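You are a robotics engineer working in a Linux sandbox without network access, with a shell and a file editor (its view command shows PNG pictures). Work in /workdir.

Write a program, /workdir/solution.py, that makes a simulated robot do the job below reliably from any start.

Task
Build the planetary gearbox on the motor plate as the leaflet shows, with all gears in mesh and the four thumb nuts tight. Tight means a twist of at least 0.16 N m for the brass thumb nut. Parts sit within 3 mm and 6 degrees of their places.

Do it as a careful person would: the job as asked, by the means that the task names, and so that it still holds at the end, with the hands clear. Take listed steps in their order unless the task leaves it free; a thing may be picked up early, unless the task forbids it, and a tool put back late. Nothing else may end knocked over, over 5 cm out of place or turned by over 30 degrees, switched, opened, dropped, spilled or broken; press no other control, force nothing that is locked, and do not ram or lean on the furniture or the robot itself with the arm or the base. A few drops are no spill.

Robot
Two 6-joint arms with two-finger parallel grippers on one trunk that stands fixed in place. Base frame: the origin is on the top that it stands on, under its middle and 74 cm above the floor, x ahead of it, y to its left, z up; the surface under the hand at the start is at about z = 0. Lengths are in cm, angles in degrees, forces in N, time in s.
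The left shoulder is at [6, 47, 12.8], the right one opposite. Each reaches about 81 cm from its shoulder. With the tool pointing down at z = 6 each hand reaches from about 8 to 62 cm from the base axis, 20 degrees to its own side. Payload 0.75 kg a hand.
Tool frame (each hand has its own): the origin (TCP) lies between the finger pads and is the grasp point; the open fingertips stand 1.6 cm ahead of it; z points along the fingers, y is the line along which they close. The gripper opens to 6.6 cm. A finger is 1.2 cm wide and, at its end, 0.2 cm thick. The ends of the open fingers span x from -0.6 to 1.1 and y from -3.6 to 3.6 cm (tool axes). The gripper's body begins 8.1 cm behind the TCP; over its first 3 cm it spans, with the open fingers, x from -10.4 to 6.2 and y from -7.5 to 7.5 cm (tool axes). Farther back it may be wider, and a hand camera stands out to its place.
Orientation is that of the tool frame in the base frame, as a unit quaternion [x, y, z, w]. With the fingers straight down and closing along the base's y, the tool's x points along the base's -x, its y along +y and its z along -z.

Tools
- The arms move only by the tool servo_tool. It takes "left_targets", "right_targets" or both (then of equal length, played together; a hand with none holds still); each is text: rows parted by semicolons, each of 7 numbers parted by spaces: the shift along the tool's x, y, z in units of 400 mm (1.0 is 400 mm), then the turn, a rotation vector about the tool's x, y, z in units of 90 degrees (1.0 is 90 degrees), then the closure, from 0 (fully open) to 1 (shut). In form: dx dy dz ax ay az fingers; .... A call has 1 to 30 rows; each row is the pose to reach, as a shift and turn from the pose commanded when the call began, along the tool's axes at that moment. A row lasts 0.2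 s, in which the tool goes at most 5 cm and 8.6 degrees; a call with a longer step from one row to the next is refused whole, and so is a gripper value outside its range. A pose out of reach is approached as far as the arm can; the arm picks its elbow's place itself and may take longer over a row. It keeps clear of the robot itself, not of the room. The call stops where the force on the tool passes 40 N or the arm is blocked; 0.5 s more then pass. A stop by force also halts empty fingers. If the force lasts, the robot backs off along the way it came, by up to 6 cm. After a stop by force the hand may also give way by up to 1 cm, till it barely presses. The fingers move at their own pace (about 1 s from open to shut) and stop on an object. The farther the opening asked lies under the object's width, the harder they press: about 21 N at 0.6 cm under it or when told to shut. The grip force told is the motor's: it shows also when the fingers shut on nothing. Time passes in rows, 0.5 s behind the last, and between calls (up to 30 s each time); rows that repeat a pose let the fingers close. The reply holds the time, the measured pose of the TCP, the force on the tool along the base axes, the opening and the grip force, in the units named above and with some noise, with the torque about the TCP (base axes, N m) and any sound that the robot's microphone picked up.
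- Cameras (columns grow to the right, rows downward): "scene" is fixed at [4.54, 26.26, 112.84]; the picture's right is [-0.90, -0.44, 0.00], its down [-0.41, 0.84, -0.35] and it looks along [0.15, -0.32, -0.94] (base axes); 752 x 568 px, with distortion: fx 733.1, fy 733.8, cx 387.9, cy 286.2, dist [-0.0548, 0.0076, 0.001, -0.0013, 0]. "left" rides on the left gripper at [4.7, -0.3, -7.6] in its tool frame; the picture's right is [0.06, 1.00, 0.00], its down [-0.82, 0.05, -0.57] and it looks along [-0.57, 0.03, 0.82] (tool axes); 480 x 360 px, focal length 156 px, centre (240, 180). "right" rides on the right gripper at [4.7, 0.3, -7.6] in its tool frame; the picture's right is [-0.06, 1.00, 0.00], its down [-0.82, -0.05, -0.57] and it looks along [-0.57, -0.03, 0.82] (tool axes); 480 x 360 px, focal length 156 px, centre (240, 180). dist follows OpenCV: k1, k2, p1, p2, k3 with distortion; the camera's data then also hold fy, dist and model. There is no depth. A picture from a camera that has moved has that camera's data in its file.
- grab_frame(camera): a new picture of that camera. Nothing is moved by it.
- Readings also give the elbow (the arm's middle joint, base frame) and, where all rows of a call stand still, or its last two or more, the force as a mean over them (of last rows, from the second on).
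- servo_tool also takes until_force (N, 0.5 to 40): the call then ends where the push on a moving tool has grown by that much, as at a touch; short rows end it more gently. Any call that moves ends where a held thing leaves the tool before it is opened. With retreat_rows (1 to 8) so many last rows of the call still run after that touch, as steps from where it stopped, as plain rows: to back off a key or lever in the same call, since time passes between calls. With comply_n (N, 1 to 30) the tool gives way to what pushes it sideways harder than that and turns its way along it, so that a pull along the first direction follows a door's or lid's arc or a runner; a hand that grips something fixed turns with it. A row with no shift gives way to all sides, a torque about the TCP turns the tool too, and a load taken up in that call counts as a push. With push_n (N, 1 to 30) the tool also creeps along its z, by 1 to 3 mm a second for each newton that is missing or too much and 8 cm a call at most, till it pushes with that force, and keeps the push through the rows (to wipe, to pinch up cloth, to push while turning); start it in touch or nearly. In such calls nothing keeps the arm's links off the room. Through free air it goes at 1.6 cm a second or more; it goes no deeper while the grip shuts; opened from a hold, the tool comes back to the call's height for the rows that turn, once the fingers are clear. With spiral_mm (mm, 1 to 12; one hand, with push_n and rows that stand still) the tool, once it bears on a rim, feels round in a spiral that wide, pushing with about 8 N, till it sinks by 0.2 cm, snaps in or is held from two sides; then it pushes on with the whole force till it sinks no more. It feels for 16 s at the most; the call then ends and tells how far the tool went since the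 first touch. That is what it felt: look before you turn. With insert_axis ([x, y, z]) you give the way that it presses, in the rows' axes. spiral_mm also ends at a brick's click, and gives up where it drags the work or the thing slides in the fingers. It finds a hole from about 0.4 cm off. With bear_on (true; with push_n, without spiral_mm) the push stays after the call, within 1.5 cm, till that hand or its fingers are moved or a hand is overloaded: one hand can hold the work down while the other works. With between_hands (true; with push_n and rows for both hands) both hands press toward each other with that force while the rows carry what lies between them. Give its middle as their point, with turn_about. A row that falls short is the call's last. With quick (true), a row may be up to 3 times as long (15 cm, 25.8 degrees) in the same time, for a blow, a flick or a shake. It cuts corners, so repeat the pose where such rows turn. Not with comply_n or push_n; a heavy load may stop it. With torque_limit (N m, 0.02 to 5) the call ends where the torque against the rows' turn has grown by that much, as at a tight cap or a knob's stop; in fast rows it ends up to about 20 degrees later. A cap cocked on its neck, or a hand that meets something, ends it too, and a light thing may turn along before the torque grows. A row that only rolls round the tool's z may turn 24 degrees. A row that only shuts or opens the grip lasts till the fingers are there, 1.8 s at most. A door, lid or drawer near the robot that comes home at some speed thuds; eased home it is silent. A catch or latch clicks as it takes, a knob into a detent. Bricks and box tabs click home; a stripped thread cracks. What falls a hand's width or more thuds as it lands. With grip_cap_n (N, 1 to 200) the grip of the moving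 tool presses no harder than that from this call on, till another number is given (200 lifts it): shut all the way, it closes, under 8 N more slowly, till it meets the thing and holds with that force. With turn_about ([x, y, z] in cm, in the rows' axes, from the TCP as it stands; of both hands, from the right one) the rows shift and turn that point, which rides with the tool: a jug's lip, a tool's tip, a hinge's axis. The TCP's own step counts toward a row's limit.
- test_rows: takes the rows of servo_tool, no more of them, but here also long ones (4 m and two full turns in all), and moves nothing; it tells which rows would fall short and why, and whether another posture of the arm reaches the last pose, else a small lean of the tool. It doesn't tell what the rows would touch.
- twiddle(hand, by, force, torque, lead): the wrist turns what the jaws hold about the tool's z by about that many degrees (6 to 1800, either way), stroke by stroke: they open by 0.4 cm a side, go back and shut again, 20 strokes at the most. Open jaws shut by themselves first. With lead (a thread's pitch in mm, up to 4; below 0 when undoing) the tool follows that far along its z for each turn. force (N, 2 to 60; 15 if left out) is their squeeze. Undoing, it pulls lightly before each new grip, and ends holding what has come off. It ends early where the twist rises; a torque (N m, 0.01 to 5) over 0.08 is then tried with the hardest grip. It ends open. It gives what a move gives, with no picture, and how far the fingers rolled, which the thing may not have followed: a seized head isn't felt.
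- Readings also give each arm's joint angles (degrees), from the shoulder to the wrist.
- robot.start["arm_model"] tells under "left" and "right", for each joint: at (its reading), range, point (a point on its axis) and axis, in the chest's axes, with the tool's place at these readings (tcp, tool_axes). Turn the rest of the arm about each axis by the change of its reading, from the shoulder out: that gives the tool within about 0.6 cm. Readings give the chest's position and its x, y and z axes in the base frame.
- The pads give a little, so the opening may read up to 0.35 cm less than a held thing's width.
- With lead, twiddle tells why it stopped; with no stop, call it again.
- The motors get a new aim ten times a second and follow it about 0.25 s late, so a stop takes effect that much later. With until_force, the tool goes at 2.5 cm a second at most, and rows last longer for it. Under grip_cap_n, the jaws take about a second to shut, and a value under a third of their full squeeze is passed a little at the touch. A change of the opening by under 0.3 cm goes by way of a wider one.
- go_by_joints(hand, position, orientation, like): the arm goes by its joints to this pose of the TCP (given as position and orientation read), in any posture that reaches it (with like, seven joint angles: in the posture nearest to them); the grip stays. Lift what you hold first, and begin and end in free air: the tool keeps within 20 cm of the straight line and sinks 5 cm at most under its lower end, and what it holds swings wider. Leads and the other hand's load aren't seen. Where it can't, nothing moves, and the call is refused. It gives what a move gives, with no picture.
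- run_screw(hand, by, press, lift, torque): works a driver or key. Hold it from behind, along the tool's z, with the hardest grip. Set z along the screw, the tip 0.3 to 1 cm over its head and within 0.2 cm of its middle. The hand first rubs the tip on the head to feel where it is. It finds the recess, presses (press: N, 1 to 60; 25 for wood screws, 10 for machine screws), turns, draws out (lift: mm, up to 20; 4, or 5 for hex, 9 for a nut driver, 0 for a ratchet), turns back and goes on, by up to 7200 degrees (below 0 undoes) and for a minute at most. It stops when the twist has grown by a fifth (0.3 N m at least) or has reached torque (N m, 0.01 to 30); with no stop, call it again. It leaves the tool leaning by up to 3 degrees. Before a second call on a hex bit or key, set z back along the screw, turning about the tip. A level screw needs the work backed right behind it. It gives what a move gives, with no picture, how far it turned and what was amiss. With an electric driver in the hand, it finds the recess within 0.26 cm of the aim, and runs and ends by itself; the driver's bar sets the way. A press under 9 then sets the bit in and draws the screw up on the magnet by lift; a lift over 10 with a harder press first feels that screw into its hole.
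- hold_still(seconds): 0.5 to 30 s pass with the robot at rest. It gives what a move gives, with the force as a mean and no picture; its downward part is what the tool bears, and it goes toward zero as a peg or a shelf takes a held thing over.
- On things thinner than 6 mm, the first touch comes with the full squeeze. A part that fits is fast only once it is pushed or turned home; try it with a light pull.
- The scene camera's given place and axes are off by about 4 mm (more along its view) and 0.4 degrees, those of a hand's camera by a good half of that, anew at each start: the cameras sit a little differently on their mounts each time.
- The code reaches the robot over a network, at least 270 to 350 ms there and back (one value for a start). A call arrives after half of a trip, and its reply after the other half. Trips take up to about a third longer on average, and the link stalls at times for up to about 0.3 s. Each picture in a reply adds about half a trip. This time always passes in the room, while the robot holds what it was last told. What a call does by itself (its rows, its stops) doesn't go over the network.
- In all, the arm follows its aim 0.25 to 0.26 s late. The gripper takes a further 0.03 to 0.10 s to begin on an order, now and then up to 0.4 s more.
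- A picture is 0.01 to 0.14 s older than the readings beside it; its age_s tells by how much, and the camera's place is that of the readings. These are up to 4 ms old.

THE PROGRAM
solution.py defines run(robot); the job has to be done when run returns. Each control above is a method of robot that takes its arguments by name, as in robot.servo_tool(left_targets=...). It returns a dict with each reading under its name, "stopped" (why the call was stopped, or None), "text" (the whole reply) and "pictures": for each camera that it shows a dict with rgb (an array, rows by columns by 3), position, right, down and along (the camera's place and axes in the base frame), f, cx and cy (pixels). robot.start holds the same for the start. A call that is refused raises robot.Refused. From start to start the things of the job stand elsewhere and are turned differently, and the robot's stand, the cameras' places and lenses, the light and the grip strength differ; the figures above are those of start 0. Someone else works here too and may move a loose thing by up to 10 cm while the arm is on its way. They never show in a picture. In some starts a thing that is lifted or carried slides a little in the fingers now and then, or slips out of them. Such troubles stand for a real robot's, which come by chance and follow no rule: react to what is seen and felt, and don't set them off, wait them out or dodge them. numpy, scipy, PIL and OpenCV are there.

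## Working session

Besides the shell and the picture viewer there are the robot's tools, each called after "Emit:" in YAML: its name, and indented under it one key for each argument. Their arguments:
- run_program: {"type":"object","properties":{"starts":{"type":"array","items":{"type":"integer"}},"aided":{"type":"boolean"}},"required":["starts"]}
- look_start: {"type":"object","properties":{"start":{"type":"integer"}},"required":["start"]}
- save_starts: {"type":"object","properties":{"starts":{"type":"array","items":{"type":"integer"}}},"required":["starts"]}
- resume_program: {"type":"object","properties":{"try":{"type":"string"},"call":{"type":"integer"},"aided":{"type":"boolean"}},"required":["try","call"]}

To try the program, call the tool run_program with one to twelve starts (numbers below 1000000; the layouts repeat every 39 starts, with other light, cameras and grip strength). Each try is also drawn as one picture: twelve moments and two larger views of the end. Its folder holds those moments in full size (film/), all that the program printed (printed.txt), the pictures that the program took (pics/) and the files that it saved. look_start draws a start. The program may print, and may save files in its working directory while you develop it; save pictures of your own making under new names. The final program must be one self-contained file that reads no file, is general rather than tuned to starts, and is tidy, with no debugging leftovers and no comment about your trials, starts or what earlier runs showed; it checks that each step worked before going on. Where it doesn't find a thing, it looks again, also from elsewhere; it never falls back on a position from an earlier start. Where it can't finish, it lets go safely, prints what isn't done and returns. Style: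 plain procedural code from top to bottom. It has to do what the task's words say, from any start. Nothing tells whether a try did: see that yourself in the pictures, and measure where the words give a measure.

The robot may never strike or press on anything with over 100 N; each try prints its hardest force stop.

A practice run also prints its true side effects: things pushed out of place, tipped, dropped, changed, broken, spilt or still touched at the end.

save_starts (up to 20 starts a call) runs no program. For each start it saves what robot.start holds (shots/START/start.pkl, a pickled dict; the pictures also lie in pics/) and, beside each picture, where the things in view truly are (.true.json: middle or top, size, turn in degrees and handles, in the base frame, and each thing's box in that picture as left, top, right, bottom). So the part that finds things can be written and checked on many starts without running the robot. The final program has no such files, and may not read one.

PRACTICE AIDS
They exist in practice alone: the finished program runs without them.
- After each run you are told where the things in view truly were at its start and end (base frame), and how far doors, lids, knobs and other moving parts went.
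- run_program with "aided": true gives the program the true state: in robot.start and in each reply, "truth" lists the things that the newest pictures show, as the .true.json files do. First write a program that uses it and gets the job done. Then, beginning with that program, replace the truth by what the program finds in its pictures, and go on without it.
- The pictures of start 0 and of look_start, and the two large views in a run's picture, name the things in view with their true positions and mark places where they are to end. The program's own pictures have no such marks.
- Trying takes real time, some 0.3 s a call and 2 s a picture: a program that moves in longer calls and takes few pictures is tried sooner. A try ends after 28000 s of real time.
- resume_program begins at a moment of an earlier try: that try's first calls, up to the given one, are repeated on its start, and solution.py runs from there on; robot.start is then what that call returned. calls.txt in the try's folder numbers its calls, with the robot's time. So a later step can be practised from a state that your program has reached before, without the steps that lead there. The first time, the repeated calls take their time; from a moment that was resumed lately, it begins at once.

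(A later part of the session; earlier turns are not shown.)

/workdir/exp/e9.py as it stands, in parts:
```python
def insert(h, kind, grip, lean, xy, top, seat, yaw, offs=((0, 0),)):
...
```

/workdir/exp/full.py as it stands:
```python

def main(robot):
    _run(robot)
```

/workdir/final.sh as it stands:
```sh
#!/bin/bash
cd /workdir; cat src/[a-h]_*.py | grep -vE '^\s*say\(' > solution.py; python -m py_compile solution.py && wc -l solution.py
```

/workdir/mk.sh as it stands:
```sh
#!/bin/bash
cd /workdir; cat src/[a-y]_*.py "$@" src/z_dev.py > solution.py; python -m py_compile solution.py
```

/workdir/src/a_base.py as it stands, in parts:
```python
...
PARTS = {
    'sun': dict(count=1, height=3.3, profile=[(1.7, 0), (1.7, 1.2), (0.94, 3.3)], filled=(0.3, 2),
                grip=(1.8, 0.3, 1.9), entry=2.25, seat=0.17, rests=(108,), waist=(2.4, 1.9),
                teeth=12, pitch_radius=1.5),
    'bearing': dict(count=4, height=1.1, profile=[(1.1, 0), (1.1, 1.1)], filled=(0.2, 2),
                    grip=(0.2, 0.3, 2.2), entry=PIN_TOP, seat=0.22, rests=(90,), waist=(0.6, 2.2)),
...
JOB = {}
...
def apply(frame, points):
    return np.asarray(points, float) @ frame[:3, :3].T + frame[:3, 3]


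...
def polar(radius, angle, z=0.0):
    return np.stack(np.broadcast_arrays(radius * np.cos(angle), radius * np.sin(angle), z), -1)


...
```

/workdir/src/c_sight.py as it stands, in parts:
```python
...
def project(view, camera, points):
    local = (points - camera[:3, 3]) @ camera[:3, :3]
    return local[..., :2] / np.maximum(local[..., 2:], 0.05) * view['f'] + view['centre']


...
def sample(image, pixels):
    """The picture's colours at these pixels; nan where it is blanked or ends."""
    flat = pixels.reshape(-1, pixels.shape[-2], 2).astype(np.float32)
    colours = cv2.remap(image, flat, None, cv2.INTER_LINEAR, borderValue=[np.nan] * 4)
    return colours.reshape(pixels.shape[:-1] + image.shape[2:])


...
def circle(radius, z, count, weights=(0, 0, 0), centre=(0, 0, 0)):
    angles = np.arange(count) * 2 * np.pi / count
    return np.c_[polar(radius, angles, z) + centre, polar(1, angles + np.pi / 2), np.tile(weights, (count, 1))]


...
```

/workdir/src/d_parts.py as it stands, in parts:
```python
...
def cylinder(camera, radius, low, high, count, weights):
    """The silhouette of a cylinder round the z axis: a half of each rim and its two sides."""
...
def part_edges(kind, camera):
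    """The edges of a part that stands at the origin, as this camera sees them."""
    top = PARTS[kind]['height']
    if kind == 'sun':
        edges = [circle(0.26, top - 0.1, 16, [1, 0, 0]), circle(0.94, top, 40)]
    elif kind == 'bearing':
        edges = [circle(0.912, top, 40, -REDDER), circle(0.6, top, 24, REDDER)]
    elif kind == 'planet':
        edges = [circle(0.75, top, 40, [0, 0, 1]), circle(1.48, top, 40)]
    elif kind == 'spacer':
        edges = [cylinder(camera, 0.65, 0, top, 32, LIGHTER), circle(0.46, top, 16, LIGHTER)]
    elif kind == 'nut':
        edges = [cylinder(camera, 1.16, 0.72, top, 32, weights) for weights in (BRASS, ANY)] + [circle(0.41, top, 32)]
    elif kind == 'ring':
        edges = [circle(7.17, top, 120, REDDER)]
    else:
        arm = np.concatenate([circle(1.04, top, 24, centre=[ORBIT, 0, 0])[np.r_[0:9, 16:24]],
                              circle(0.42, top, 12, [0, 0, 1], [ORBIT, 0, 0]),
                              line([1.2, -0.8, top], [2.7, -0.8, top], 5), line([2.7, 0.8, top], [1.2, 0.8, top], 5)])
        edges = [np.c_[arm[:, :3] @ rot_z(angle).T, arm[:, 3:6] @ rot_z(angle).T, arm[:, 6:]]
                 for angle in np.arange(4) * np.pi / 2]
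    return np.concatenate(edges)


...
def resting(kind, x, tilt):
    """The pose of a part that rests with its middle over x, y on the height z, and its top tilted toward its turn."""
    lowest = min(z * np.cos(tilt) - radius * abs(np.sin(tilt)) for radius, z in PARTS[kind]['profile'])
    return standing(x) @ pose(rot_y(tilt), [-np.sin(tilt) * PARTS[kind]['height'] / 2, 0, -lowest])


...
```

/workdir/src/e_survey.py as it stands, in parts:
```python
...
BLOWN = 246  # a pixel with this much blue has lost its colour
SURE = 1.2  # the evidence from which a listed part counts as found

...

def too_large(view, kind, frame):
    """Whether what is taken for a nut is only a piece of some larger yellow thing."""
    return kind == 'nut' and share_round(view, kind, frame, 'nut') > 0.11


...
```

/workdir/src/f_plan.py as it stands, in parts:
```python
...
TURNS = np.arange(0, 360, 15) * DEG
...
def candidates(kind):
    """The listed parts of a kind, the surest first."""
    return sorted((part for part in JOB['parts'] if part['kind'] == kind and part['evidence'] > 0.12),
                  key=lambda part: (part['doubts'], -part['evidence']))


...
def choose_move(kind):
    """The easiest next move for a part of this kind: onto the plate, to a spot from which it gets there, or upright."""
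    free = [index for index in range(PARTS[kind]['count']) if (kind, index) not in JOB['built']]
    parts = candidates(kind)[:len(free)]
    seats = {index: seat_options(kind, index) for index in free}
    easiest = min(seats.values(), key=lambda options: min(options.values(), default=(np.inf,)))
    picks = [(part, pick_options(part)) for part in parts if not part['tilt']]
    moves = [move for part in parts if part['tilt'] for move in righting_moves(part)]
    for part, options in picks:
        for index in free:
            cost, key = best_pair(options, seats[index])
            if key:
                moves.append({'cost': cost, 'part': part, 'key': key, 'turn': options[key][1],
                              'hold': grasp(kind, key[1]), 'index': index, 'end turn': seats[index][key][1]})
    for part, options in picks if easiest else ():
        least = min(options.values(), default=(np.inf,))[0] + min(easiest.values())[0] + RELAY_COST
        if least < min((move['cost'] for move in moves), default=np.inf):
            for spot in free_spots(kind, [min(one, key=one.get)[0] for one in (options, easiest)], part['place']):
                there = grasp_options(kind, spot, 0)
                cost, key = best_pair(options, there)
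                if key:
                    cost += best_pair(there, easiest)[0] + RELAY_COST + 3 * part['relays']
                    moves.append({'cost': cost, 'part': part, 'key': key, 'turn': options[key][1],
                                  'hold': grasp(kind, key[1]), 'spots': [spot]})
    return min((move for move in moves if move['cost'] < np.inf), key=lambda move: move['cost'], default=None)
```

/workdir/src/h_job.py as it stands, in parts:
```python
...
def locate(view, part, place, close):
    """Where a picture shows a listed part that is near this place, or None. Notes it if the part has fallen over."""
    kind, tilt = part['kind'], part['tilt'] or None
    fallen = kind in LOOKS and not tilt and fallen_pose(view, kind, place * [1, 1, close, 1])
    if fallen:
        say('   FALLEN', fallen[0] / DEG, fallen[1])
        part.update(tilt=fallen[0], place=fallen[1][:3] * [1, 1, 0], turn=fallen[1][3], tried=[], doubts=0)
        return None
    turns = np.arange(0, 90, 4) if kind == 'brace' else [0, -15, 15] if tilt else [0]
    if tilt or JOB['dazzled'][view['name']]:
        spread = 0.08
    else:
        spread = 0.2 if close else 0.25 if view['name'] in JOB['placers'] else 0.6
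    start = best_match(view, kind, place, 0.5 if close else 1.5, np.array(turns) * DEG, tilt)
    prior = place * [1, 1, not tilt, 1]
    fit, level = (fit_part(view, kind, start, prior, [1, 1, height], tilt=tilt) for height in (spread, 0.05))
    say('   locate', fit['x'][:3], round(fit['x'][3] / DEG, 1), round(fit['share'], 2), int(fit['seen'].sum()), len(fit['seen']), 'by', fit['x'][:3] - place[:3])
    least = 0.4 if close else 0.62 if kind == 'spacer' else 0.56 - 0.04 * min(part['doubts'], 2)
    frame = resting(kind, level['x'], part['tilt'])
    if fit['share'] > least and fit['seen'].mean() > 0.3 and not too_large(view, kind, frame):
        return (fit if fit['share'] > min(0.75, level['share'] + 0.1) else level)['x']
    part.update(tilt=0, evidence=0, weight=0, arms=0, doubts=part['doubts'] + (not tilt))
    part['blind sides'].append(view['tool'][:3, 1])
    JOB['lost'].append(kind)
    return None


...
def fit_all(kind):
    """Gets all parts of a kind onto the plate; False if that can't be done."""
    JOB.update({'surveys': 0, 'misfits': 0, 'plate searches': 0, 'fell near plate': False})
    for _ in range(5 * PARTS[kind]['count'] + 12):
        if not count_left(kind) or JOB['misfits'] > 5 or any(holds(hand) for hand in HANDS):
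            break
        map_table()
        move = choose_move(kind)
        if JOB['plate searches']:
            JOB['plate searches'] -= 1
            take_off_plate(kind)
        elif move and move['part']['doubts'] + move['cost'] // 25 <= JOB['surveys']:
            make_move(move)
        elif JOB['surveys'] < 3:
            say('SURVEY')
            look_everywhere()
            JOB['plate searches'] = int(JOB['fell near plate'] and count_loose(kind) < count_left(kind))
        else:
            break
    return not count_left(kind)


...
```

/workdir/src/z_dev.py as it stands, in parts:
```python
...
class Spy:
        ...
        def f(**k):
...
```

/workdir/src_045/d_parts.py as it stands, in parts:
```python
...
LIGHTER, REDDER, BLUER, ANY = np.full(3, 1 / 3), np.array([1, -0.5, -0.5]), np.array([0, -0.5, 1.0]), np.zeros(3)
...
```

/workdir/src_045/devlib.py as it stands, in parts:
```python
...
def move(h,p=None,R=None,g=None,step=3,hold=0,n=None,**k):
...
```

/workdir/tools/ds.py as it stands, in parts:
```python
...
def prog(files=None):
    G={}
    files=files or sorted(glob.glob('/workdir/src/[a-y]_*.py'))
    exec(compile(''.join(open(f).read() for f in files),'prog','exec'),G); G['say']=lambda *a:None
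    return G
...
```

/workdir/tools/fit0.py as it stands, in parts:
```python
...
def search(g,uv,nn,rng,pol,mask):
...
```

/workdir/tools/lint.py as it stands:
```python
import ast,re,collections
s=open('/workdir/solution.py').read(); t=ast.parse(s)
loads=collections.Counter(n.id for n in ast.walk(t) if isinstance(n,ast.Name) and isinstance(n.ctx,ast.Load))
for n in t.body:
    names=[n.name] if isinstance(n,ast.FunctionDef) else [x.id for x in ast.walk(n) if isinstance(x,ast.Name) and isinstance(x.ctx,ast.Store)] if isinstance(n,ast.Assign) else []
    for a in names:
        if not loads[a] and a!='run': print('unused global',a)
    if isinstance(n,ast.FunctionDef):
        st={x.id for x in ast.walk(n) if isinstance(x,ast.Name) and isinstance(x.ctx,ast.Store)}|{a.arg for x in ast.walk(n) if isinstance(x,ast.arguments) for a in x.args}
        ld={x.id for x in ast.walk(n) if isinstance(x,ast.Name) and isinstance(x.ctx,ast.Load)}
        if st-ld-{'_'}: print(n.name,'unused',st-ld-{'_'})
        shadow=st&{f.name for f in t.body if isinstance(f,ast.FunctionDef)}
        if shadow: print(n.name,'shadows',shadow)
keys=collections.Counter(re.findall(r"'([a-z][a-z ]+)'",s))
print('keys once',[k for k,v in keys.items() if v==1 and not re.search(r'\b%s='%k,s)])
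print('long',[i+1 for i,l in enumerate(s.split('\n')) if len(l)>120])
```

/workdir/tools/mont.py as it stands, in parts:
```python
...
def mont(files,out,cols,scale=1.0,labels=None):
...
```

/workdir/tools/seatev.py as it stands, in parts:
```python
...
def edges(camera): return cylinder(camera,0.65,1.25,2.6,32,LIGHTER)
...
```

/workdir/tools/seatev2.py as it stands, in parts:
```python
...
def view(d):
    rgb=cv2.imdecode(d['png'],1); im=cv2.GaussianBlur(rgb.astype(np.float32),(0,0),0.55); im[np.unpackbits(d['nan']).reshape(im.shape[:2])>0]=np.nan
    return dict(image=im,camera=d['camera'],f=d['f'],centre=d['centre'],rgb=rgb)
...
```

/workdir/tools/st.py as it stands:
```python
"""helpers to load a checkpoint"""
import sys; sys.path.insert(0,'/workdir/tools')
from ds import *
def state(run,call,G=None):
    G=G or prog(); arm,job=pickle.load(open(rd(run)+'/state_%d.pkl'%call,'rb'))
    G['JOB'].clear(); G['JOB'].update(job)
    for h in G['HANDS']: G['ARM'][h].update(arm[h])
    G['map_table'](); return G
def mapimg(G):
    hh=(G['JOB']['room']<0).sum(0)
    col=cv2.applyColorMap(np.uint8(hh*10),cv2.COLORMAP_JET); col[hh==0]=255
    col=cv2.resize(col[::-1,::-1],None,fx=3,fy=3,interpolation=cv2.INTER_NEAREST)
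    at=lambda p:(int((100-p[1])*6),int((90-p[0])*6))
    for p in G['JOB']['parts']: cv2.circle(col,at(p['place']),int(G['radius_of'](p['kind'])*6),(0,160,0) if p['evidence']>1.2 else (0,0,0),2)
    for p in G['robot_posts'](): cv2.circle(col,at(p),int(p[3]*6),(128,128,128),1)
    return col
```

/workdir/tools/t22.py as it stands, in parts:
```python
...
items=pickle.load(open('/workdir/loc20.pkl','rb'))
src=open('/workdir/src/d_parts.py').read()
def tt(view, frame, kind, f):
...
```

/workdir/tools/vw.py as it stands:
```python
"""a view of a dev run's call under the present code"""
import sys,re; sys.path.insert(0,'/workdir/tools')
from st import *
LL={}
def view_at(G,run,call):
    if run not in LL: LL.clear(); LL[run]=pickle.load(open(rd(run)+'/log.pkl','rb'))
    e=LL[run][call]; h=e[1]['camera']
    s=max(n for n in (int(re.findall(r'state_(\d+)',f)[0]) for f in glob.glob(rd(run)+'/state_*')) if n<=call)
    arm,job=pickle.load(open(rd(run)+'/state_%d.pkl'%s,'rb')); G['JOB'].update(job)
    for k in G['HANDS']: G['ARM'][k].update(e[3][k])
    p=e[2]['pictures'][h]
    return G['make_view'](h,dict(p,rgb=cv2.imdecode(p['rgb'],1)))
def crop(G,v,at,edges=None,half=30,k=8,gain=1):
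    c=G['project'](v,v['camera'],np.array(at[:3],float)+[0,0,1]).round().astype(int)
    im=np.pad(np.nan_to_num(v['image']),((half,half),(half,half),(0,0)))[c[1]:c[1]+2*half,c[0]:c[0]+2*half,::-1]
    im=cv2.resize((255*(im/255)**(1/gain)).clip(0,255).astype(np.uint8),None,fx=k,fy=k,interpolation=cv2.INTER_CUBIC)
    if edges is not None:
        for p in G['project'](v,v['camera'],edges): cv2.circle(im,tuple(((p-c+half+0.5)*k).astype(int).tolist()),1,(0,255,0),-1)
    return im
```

View /workdir/view/a.png

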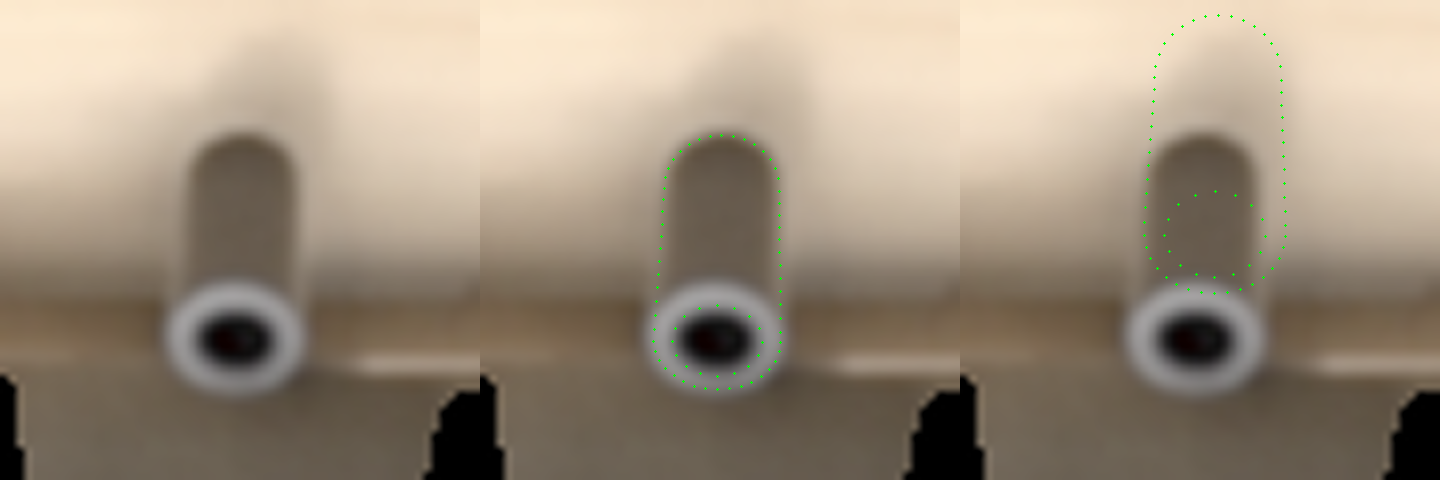

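```bash
cd /workdir && rm -rf src_047 && cp -r src src_047 && python - <<'E'
import sys,re; sys.path.insert(0,'/tmp'); from ed import sub
sub('d_parts.py',"""        edges = [cylinder(camera, 0.65, 0, top, 32, LIGHTER), circle(0.46, top, 16, LIGHTER)]
""","""        edges = [cylinder(camera, 0.65, 0, top, 32, LIGHTER), circle(0.46, top, 16, LIGHTER)]
        edges[0][edges[0][:, 2] == top, 6:] = ANY  # its glossy rim may be lighter than a shadow behind it
""")
sub('e_survey.py',"SURE = 1.2  # the evidence from which a listed part counts as found","FAINT, SURE = 0.12, 1.2  # the evidence from which a listed part is worth a look, and from which it counts as found")
sub('f_plan.py',"part['evidence'] > 0.12)","part['evidence'] >= FAINT)")
sub('h_job.py',"part.update(tilt=0, evidence=0, weight=0","part.update(tilt=0, evidence=FAINT, weight=0")
sub('f_plan.py',"""    parts = candidates(kind)[:len(free)]
""","""    parts = [part for part in candidates(kind) if part['doubts'] <= JOB['surveys']][:len(free) + 2 * JOB['surveys']]
""")
sub('f_plan.py',"""    return min((move for move in moves if move['cost'] < np.inf), key=lambda move: move['cost'], default=None)
""","""    moves = [move for move in moves if move['cost'] < 25 * (1 + JOB['surveys'] - move['part']['doubts'])]
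    return min(moves, key=lambda move: move['cost'], default=None)
""")
sub('f_plan.py',"""    \"\"\"The easiest next move for a part of this kind: onto the plate, to a spot from which it gets there, or upright.\"\"\"
""","""    \"\"\"The easiest next move for a part of this kind: onto the plate, to a spot from which it gets there, or upright.
    Doubtful parts and tight moves count only after fresh surveys have shown nothing better.\"\"\"
""")
sub('h_job.py',"        elif move and move['part']['doubts'] + move['cost'] // 25 <= JOB['surveys']:","        elif move:")
E
cat > tools/locev.py <<'E'
"""locev.py kind oldsrc step run...: locate and fit_held under old and new code"""
import sys; sys.path.insert(0,'/workdir/tools')
from vw import *
kind,step=sys.argv[1],int(sys.argv[3])
GS=[prog(sorted(glob.glob(sys.argv[2]+'/[a-y]_*.py'))),prog()]; log=[]; R=[];H=[]
for G in GS: G['say']=lambda *a: log.append(a); G['fallen_pose']=lambda *a: None
for d in [d for r in sys.argv[4:] for d in sorted(glob.glob('/workdir/runs/%s*'%r))]:
    run=os.path.basename(d); k=None; c=0
    for t in open(d+'/trace.txt'):
        w=t.split()
        if len(w)>2 and w[1]=='MOVE': k=w[2]; n=0; tilt=int(re.search(r' (\d+) (TRUE.*)?$',t.rstrip('\n')).group(1))
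        if k!=kind or tilt: continue
        m=re.match(r' *(\d+) +locate \[(.*?)\] \S+ (\S+) \d+ \d+ by \[(.*?)\]',t)
        if m:
            n+=1; c+=1
            if c%step and float(m.group(3))>0.75: continue
            x=np.array(m.group(2).split(),float); place=np.r_[x-np.array(m.group(4).split(),float),0]; o=[]
            for G in GS:
                v=view_at(G,run,int(w[0])); log.clear()
                y=G['locate'](v,{'kind':kind,'tilt':0,'doubts':0,'blind sides':[]},place,n>1); o.append((y,log[-1][3]))
            R.append([o[0][1],o[1][1]])
            if any(y is None for y,_ in o) or np.linalg.norm(o[0][0][:3]-o[1][0][:3])>0.15: print(run,w[0],n,x,[(None if y is None else y[:3]-x,float(s)) for y,s in o])
        elif w[1]=='held' and c%step==0:
            o=[]
            for G in GS:
                v=view_at(G,run,int(w[0])); h=v['name']; G['ARM'][h]['held']=dict(G['ARM'][h]['held']); log.clear(); G['fit_held'](h,v); o.append((G['ARM'][h]['held']['grip'][:3,3],log[0][2]))
            H.append(np.r_[o[1][0]-o[0][0],o[0][1],o[1][1]])
print('locate shares',np.percentile(R,[5,25,50],axis=0).T); H=np.array(H); print(len(H),'held change rms',np.sqrt((H[:,:3]**2).mean(0)),'max',abs(H[:,:3]).max(0),np.percentile(H[:,3:],[5,50],axis=0).T)
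E
time python tools/locev.py spacer src_047 2 047 044 2>&1 | cut -c1-200
```

```text
047_start148 288 1 [ 40.53 -20.8   -0.45] [(array([ 0.01,  0.02, -0.04]), 0.69), (array([-0.1 , -0.06,  0.41]), 0.65)]
047_start151 326 1 [ 18.36 -34.09  -0.05] [(None, 0.4), (None, 0.47)]
047_start151 337 1 [39.24  9.52  0.07] [(None, 0.29), (array([-1.31,  0.18, -0.09]), 0.78)]
047_start153 447 1 [ 23.24 -40.32   0.01] [(None, 0.33), (None, 0.4)]
044_start111 385 1 [ 23.94 -30.26  -0.01] [(None, 0.32), (None, 0.46)]
044_start112 341 1 [ 18.38 -33.75   0.02] [(None, 0.43), (None, 0.47)]
044_start112 361 1 [39.19  9.83 -0.13] [(None, 0.29), (array([-1.1 , -0.08,  0.13]), 0.74)]
044_start112 415 1 [38.41 54.24  0.05] [(None, 0.06), (None, 0.04)]
044_start112 424 1 [19.35 61.21  0.07] [(None, 0.27), (array([-0.2 ,  0.39, -0.07]), 0.67)]
044_start112 434 1 [ 17.93 -33.89  -0.22] [(None, 0.46), (array([ 0.12, -0.49,  0.22]), 0.67)]
044_start128 299 1 [32.63 -5.21  0.  ] [(None, 0.0), (None, 0.0)]
044_start129 333 1 [ 22.4  -55.74  -0.15] [(None, 0.36), (None, 0.44)]
locate shares [[0.34 0.82 0.88]
 [0.52 0.82 0.88]]
215 held change rms [0.   0.   0.01] max [0.01 0.01 0.02] [[0.57 0.73]
 [0.56 0.73]]
real	0m57.594s
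user	0m34.463s
sys	0m1.494s
```

```bash
cd /workdir && cat > /tmp/t.py <<'E'
import sys; sys.path.insert(0,'/workdir/tools')
from vw import *
G=prog(); R=[]; ims=[];lab=[]
for d in [d for r in ('042','043','044','047') for d in sorted(glob.glob('/workdir/runs/%s*'%r))]:
    run=os.path.basename(d); k=None; c=0
    T=open(d+'/trace.txt').read().splitlines()
    if not T or int(T[0].split()[0])>80: continue
    for j,t in enumerate(T):
        w=t.split()
        if len(w)>2 and w[1]=='MOVE': k=w[2]; n=0; tilt=int(re.search(r' (\d+) (TRUE.*)?$',t).group(1))
        if k!='spacer' or tilt: continue
        m=re.match(r' *(\d+) +locate \[(.*?)\] \S+ (\S+) \d+ \d+ by \[(.*?)\]',t)
        if m:
            n+=1
            if n>1: continue
            x=np.array(m.group(2).split(),float); place=np.r_[x-np.array(m.group(4).split(),float),0]
            v=view_at(G,run,int(w[0])); tr=[t for t in LL[run][int(w[0])][2].get('truth') or [] if t['name']=='pin spacer' and np.hypot(*(np.array(t['centre'][:2])-x[:2]))<2.5]
            st=G['best_match'](v,'spacer',place,1.5,[0]); f=G['fit_part'](v,'spacer',st,place,[1,1,0.25])
            fr=G['resting']('spacer',f['x'],0)
            pts=lambda r:G['sample'](v['image'],G['project'](v,v['camera'],G['apply'](fr,G['polar'](r,np.arange(16)*np.pi/8,2.6)))).mean(-1)
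            rim,bore=pts(0.55),pts(0.25)
            R.append((round(float(f['share']),2),round(float(f['hits'][-16:].mean()),2),round(float((rim>bore+3).mean()),2),round(float(G['share_round'](v,'spacer',fr,'spacer')),2),bool(tr) and tr[0]['tilt']<10,run[-7:],w[0]))
            if (R[-1][0]<0.72 and R[-1][4]) or (R[-1][0]>0.52 and not R[-1][4]): ims.append(crop(G,v,f['x'],half=25,k=4,gain=1.5)); lab.append('%.2f %s'%(R[-1][0],R[-1][4]))
T=[r for r in R if r[4]]; F=[r for r in R if not r[4]]
print(len(T),np.percentile([r[:4] for r in T],[0,1,5,50,95,100],axis=0).T)
for r in sorted(T)[:8]: print(r)
print(len(F))
for r in sorted(F)[::-1][:12]: print(r)
mont(ims[:24],'/workdir/view/a.png',8,1,lab[:24])
E
rm -f view/a.png; python /tmp/t.py
```

```text
Traceback (most recent call last):
  File "/tmp/t.py", line 22, in <module>
    R.append((round(float(f['share']),2),round(float(f['hits'][-16:].mean()),2),round(float((rim>bore+3).mean()),2),round(float(G['share_round'](v,'spacer',fr,'spacer')),2),bool(tr) and tr[0]['tilt']<10,run[-7:],w[0]))
                                                                                                                                ~~~~~~~~~~~~~~~~^^^^^^^^^^^^^^^^^^^^^^^^
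  File "prog", line 802, in share_round
  File "prog", line 771, in mask_of
  File "prog", line 749, in colour_masks
KeyError: 'dazzled'
```

View /workdir/view/a.png

```text
The path /workdir/view/a.png does not exist. Please provide a valid path.
```

```bash
cd /workdir && sed -i "s/G\['JOB'\].update(job)$/G['JOB'].update(dict(dazzled=dict(left=False,right=False)),**job)/" tools/vw.py && python /tmp/t.py
```

```text
182 [[0.21 0.71 0.79 0.89 0.99 1.  ]
 [0.   0.15 0.25 0.56 0.94 1.  ]
 [0.   0.54 1.   1.   1.   1.  ]
 [0.   0.   0.   0.   0.   0.08]]
(0.21, 0.0, 0.0, 0.08, True, 'tart112', '377')
(0.65, 0.56, 1.0, 0.02, True, 'tart148', '288')
(0.72, 0.5, 1.0, 0.0, True, 'tart129', '313')
(0.74, 0.5, 1.0, 0.0, True, 'tart112', '361')
(0.75, 0.69, 1.0, 0.0, True, 'tart148', '350')
(0.76, 0.62, 1.0, 0.0, True, 'tart147', '353')
(0.78, 0.0, 1.0, 0.0, True, 'tart117', '289')
(0.78, 0.62, 1.0, 0.0, True, 'tart151', '337')
40
(0.94, 0.75, 1.0, 0.0, False, 'tart112', '348')
(0.89, 0.5, 1.0, 0.0, False, 'start27', '503')
(0.67, 0.25, 0.5, 0.45, False, 'tart112', '434')
(0.67, 0.12, 0.44, 0.0, False, 'tart112', '424')
(0.64, 0.56, 0.75, 0.21, False, 'start27', '619')
(0.6, 0.38, 0.44, 0.34, False, 'start26', '594')
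(0.58, 0.5, 0.44, 0.13, False, 'start20', '469')
(0.53, 0.0, 0.56, 0.36, False, 'start27', '349')
(0.51, 0.38, 0.38, 0.26, False, 'start26', '669')
(0.49, 0.56, 0.5, 0.37, False, 'tart112', '366')
(0.49, 0.44, 0.56, 0.37, False, 'tart112', '398')
(0.47, 0.44, 0.69, 0.26, False, 'tart111', '385')
```

View /workdir/view/a.png

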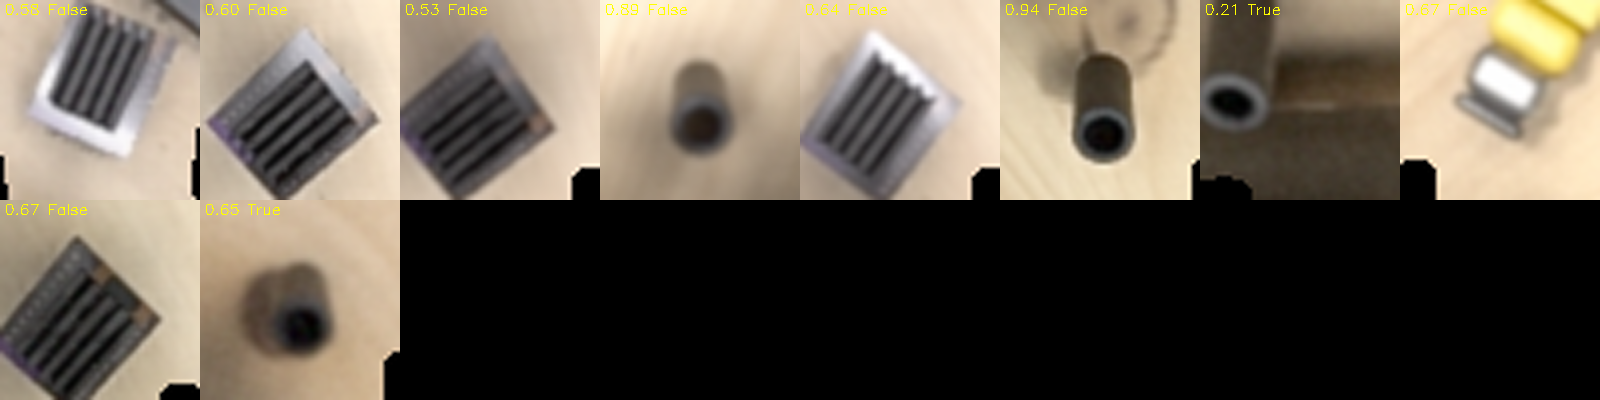

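```bash
cd /workdir && python - <<'E'
import sys,re; sys.path.insert(0,'/tmp'); from ed import sub
sub('e_survey.py','''def too_large(view, kind, frame):
    """Whether what is taken for a nut is only a piece of some larger yellow thing."""
''','''def suspect(view, kind, frame):
    """Whether a match may be some other thing: a standing spacer with no bore, or a nut whose yellow spreads on."""
    if kind == 'spacer' and frame[2, 2] > 0.9:
        points = apply(frame, polar(np.array([[0.55], [0.25]]), TURNS, PARTS[kind]['height']))
        rim, bore = sample(view['image'], project(view, view['camera'], points)).mean(-1)
        return (rim < bore + 3).mean() > 0.15
''')
sub('e_survey.py',"not too_large(","not suspect(")
sub('h_job.py',"""    least = 0.4 if close else 0.62 if kind == 'spacer' else 0.56 - 0.04 * min(part['doubts'], 2)
    frame = resting(kind, level['x'], part['tilt'])
    if fit['share'] > least and fit['seen'].mean() > 0.3 and not too_large(view, kind, frame):
""","""    frame = resting(kind, fit['x'], part['tilt'])
    least = 0.4 if close else 0.74 if suspect(view, kind, frame) else 0.56 - 0.04 * min(part['doubts'], 2)
    if fit['share'] > least and fit['seen'].mean() > 0.3:
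""")
E
python tools/locev.py spacer src_047 6 047 044 043 2>&1 | cut -c1-160; for s in 143:380:392 143:625:650 153:260:275 153:400:450 153:550:575 146:575:595; do IFS=: read a b c <<< $s; echo "== $a"; awk -v b=$b -v c=$c '$1>=b && $1<=c' runs/047_start$a/trace.txt | grep -vE "^ *[0-9]+ +(plate|above|worked|down|stroke|miss|held|t |look round|put)" | cut -c1-150 | head -14; done
```

```text
047_start148 288 1 [ 40.53 -20.8   -0.45] [(array([ 0.01,  0.02, -0.04]), 0.69), (array([-0.1 , -0.06,  0.41]), 0.65)]
047_start151 326 1 [ 18.36 -34.09  -0.05] [(None, 0.4), (None, 0.47)]
047_start151 337 1 [39.24  9.52  0.07] [(None, 0.29), (array([-1.31,  0.18, -0.09]), 0.78)]
047_start153 447 1 [ 23.24 -40.32   0.01] [(None, 0.33), (None, 0.4)]
044_start111 385 1 [ 23.94 -30.26  -0.01] [(None, 0.32), (None, 0.46)]
044_start112 341 1 [ 18.38 -33.75   0.02] [(None, 0.43), (None, 0.47)]
044_start112 361 1 [39.19  9.83 -0.13] [(None, 0.29), (array([-1.1 , -0.08,  0.13]), 0.74)]
044_start112 415 1 [38.41 54.24  0.05] [(None, 0.06), (None, 0.04)]
044_start112 424 1 [19.35 61.21  0.07] [(None, 0.27), (None, 0.67)]
044_start112 434 1 [ 17.93 -33.89  -0.22] [(None, 0.46), (None, 0.67)]
044_start128 299 1 [32.63 -5.21  0.  ] [(None, 0.0), (None, 0.0)]
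044_start129 333 1 [ 22.4  -55.74  -0.15] [(None, 0.36), (None, 0.44)]
043_start112 366 1 [ 18.44 -35.44   0.04] [(None, 0.5), (None, 0.49)]
043_start112 377 1 [36.6   8.66  0.06] [(None, 0.19), (None, 0.21)]
043_start112 387 1 [16.23 -1.23  0.01] [(None, 0.24), (None, 0.24)]
043_start112 398 1 [ 18.38 -34.24   0.04] [(None, 0.47), (None, 0.49)]
043_start112 407 1 [ 4.81  2.61 -0.17] [(None, 0.22), (None, 0.22)]
043_start112 422 2 [38.01  9.74 -0.24] [(array([-0.04,  0.  , -0.06]), 0.56), (array([0.06, 0.01, 0.16]), 0.81)]
043_start112 424 3 [37.87  9.74 -0.52] [(array([0.13, 0.01, 0.3 ]), 0.64), (array([0.23, 0.01, 0.49]), 0.88)]
043_start114 438 1 [ 23.17 -40.22  -0.01] [(None, 0.35), (None, 0.38)]
locate shares [[0.23 0.56 0.82]
 [0.23 0.68 0.85]]
86 held change rms [0. 0. 0.] max [0.01 0.01 0.01] [[0.51 0.71]
 [0.52 0.71]]
== 143
 383    locate [18.23  6.16 -0.16] 148.0 0.9 153 156 by [ 0.1   0.43 -0.16]
 385    locate [18.31  6.52 -0.15] 154.1 0.89 147 156 by [0.09 0.37 0.01]
 387    locate [18.25  6.8  -0.15] 158.2 0.85 153 156 by [-0.06  0.28 -0.  ]
 389    locate [18.12  6.99 -0.14] 161.0 0.87 153 156 by [-0.13  0.19  0.01]
 389    NOT THERE close
 391 MOVE brace [18.14  6.47] right (10, 0) 0 1.6 0 TRUE [17.7, 7.3] yaw -108.0 tilt 0 z 0.0
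== 143
 629 MOVE nut [18.13 -2.91] right (0, 0) 3 0.3 0 TRUE [30.9, -12.6] yaw 74.0 tilt 0 z 10.7
 634    rests ['0: 0.24 0.06', '57: 0.28 0.17', '90: 0.09 0.00', '180: 0.17 0.07'] 0.89
 634    locate [16.68 -2.67  0.04] 74.6 0.19 120 120 by [-1.44  0.24  0.04]
 634    NOT THERE
 641 MOVE nut [23.65 44.71] left (0, 0) [array([18., -3.,  0.])] 4.8 0 TRUE [30.9, -12.6] yaw 74.0 tilt 0 z 10.7
 644    rests ['0: 0.67 0.33', '57: 0.43 0.18', '90: 0.74 0.42', '180: 0.48 0.27'] 0.83
 644    locate [24.34 43.08 -0.27] -7.4 0.39 114 120 by [ 0.68 -1.63 -0.27]
 644    NOT THERE
== 153
 270    seated [-0.06 -0.01  0.  ] 0.72 TRUE [30.8, 7.7] yaw -159.0 tilt 0 z 6.0
 270 SURVEY
== 153
 402 !! servo_tool stopped in row 10 (right hand): the held thing left the tool; the commanded pose is now the measured one {}
 402 LOST spacer [31.3  -5.91 15.67] 0.0
 412     [([21.7, -12.3, 1.3], 0), ([30.9, 2.3, 8.4], 0), ([30.9, 7.7, 8.4], 0), ([35.1, -28.2, 1.3], 0)]
 423    strays [(np.float64(0.32), array([ 5.45, -1.25,  1.15]), 30, 240), (np.float64(0.31), array([ 5.2 , -1.75,  2.1 ]), 42, 168), (np.float64(0.26
 423    lies None
 423 STRAY spacer 0.35 [-1.1   5.3   2.75] 132 1.1 3.1 [(array([-3. , -2.9,  2.7]), 0), (array([-3. ,  2.5,  2.7]), 0)]
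 423 MOVE spacer [ 35.53 -28.1 ] right (10, 0) 3 0.6 0 TRUE [35.1, -28.2] yaw -7.0 tilt 0 z 0.0
 427    rests ['0: 1.94 1.00', '90: 1.02 0.48'] 1.0
 427    locate [ 35.68 -27.95  -0.56] 32.6 0.83 72 72 by [ 0.15  0.16 -0.56]
 429    rests ['0: 1.72 0.86', '90: 1.28 0.64'] 1.0
 429    locate [ 35.6  -27.99  -0.27] 32.6 0.82 72 72 by [-0.08 -0.04  0.29]
 431    rests ['0: 1.83 0.94', '90: 1.25 0.58'] 1.0
 431    locate [ 35.58 -28.02  -0.28] 32.6 0.79 72 72 by [-0.02 -0.04 -0.01]
 445    seated True TRUE [36.2, 2.4] yaw 23.0 tilt 0 z 7.1
== 153
 559    seated [-0.02 -0.02  0.08] 0.3 TRUE [33.3, 0.5] yaw -83.0 tilt 45 z 5.8
 559    RETRY nut False None 5.32
 562 LOST nut [36.5   2.41 13.67] 0.0
 571     [([27.0, 38.9, 0.9], 0), ([33.3, 0.5, 7.4], 45), ([30.8, 7.7, 11.5], 0), ([62.5, 32.3, 0.9], 0)]
== 146
 577    rests ['0: 1.03 0.55', '57: 0.75 0.35', '90: 1.58 0.89', '180: 0.86 0.46'] 1.0
 577    FALLEN 90.0 [ 21.42 -11.57  -0.09   4.62]
 577    NOT THERE
 584 MOVE nut [ 21.47 -11.65] right (-35, 0) [] 13.5 90 TRUE [36.2, -7.3] yaw -87.0 tilt 0 z 10.7
 586    locate [ 21.54 -11.56  -0.07] 262.6 0.88 91 91 by [ 0.07  0.08 -0.07]
 588    locate [ 21.5  -11.57  -0.04] 263.2 0.7 73 73 by [-0.04 -0.01  0.02]
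 590 ASIDE
```

```bash
cd /workdir && ./final.sh && python tools/lint.py | tail -1; ./mk.sh exp/full.py; rm -rf src_048; cp -r src src_048
```

```text
1891 solution.py
long []
```

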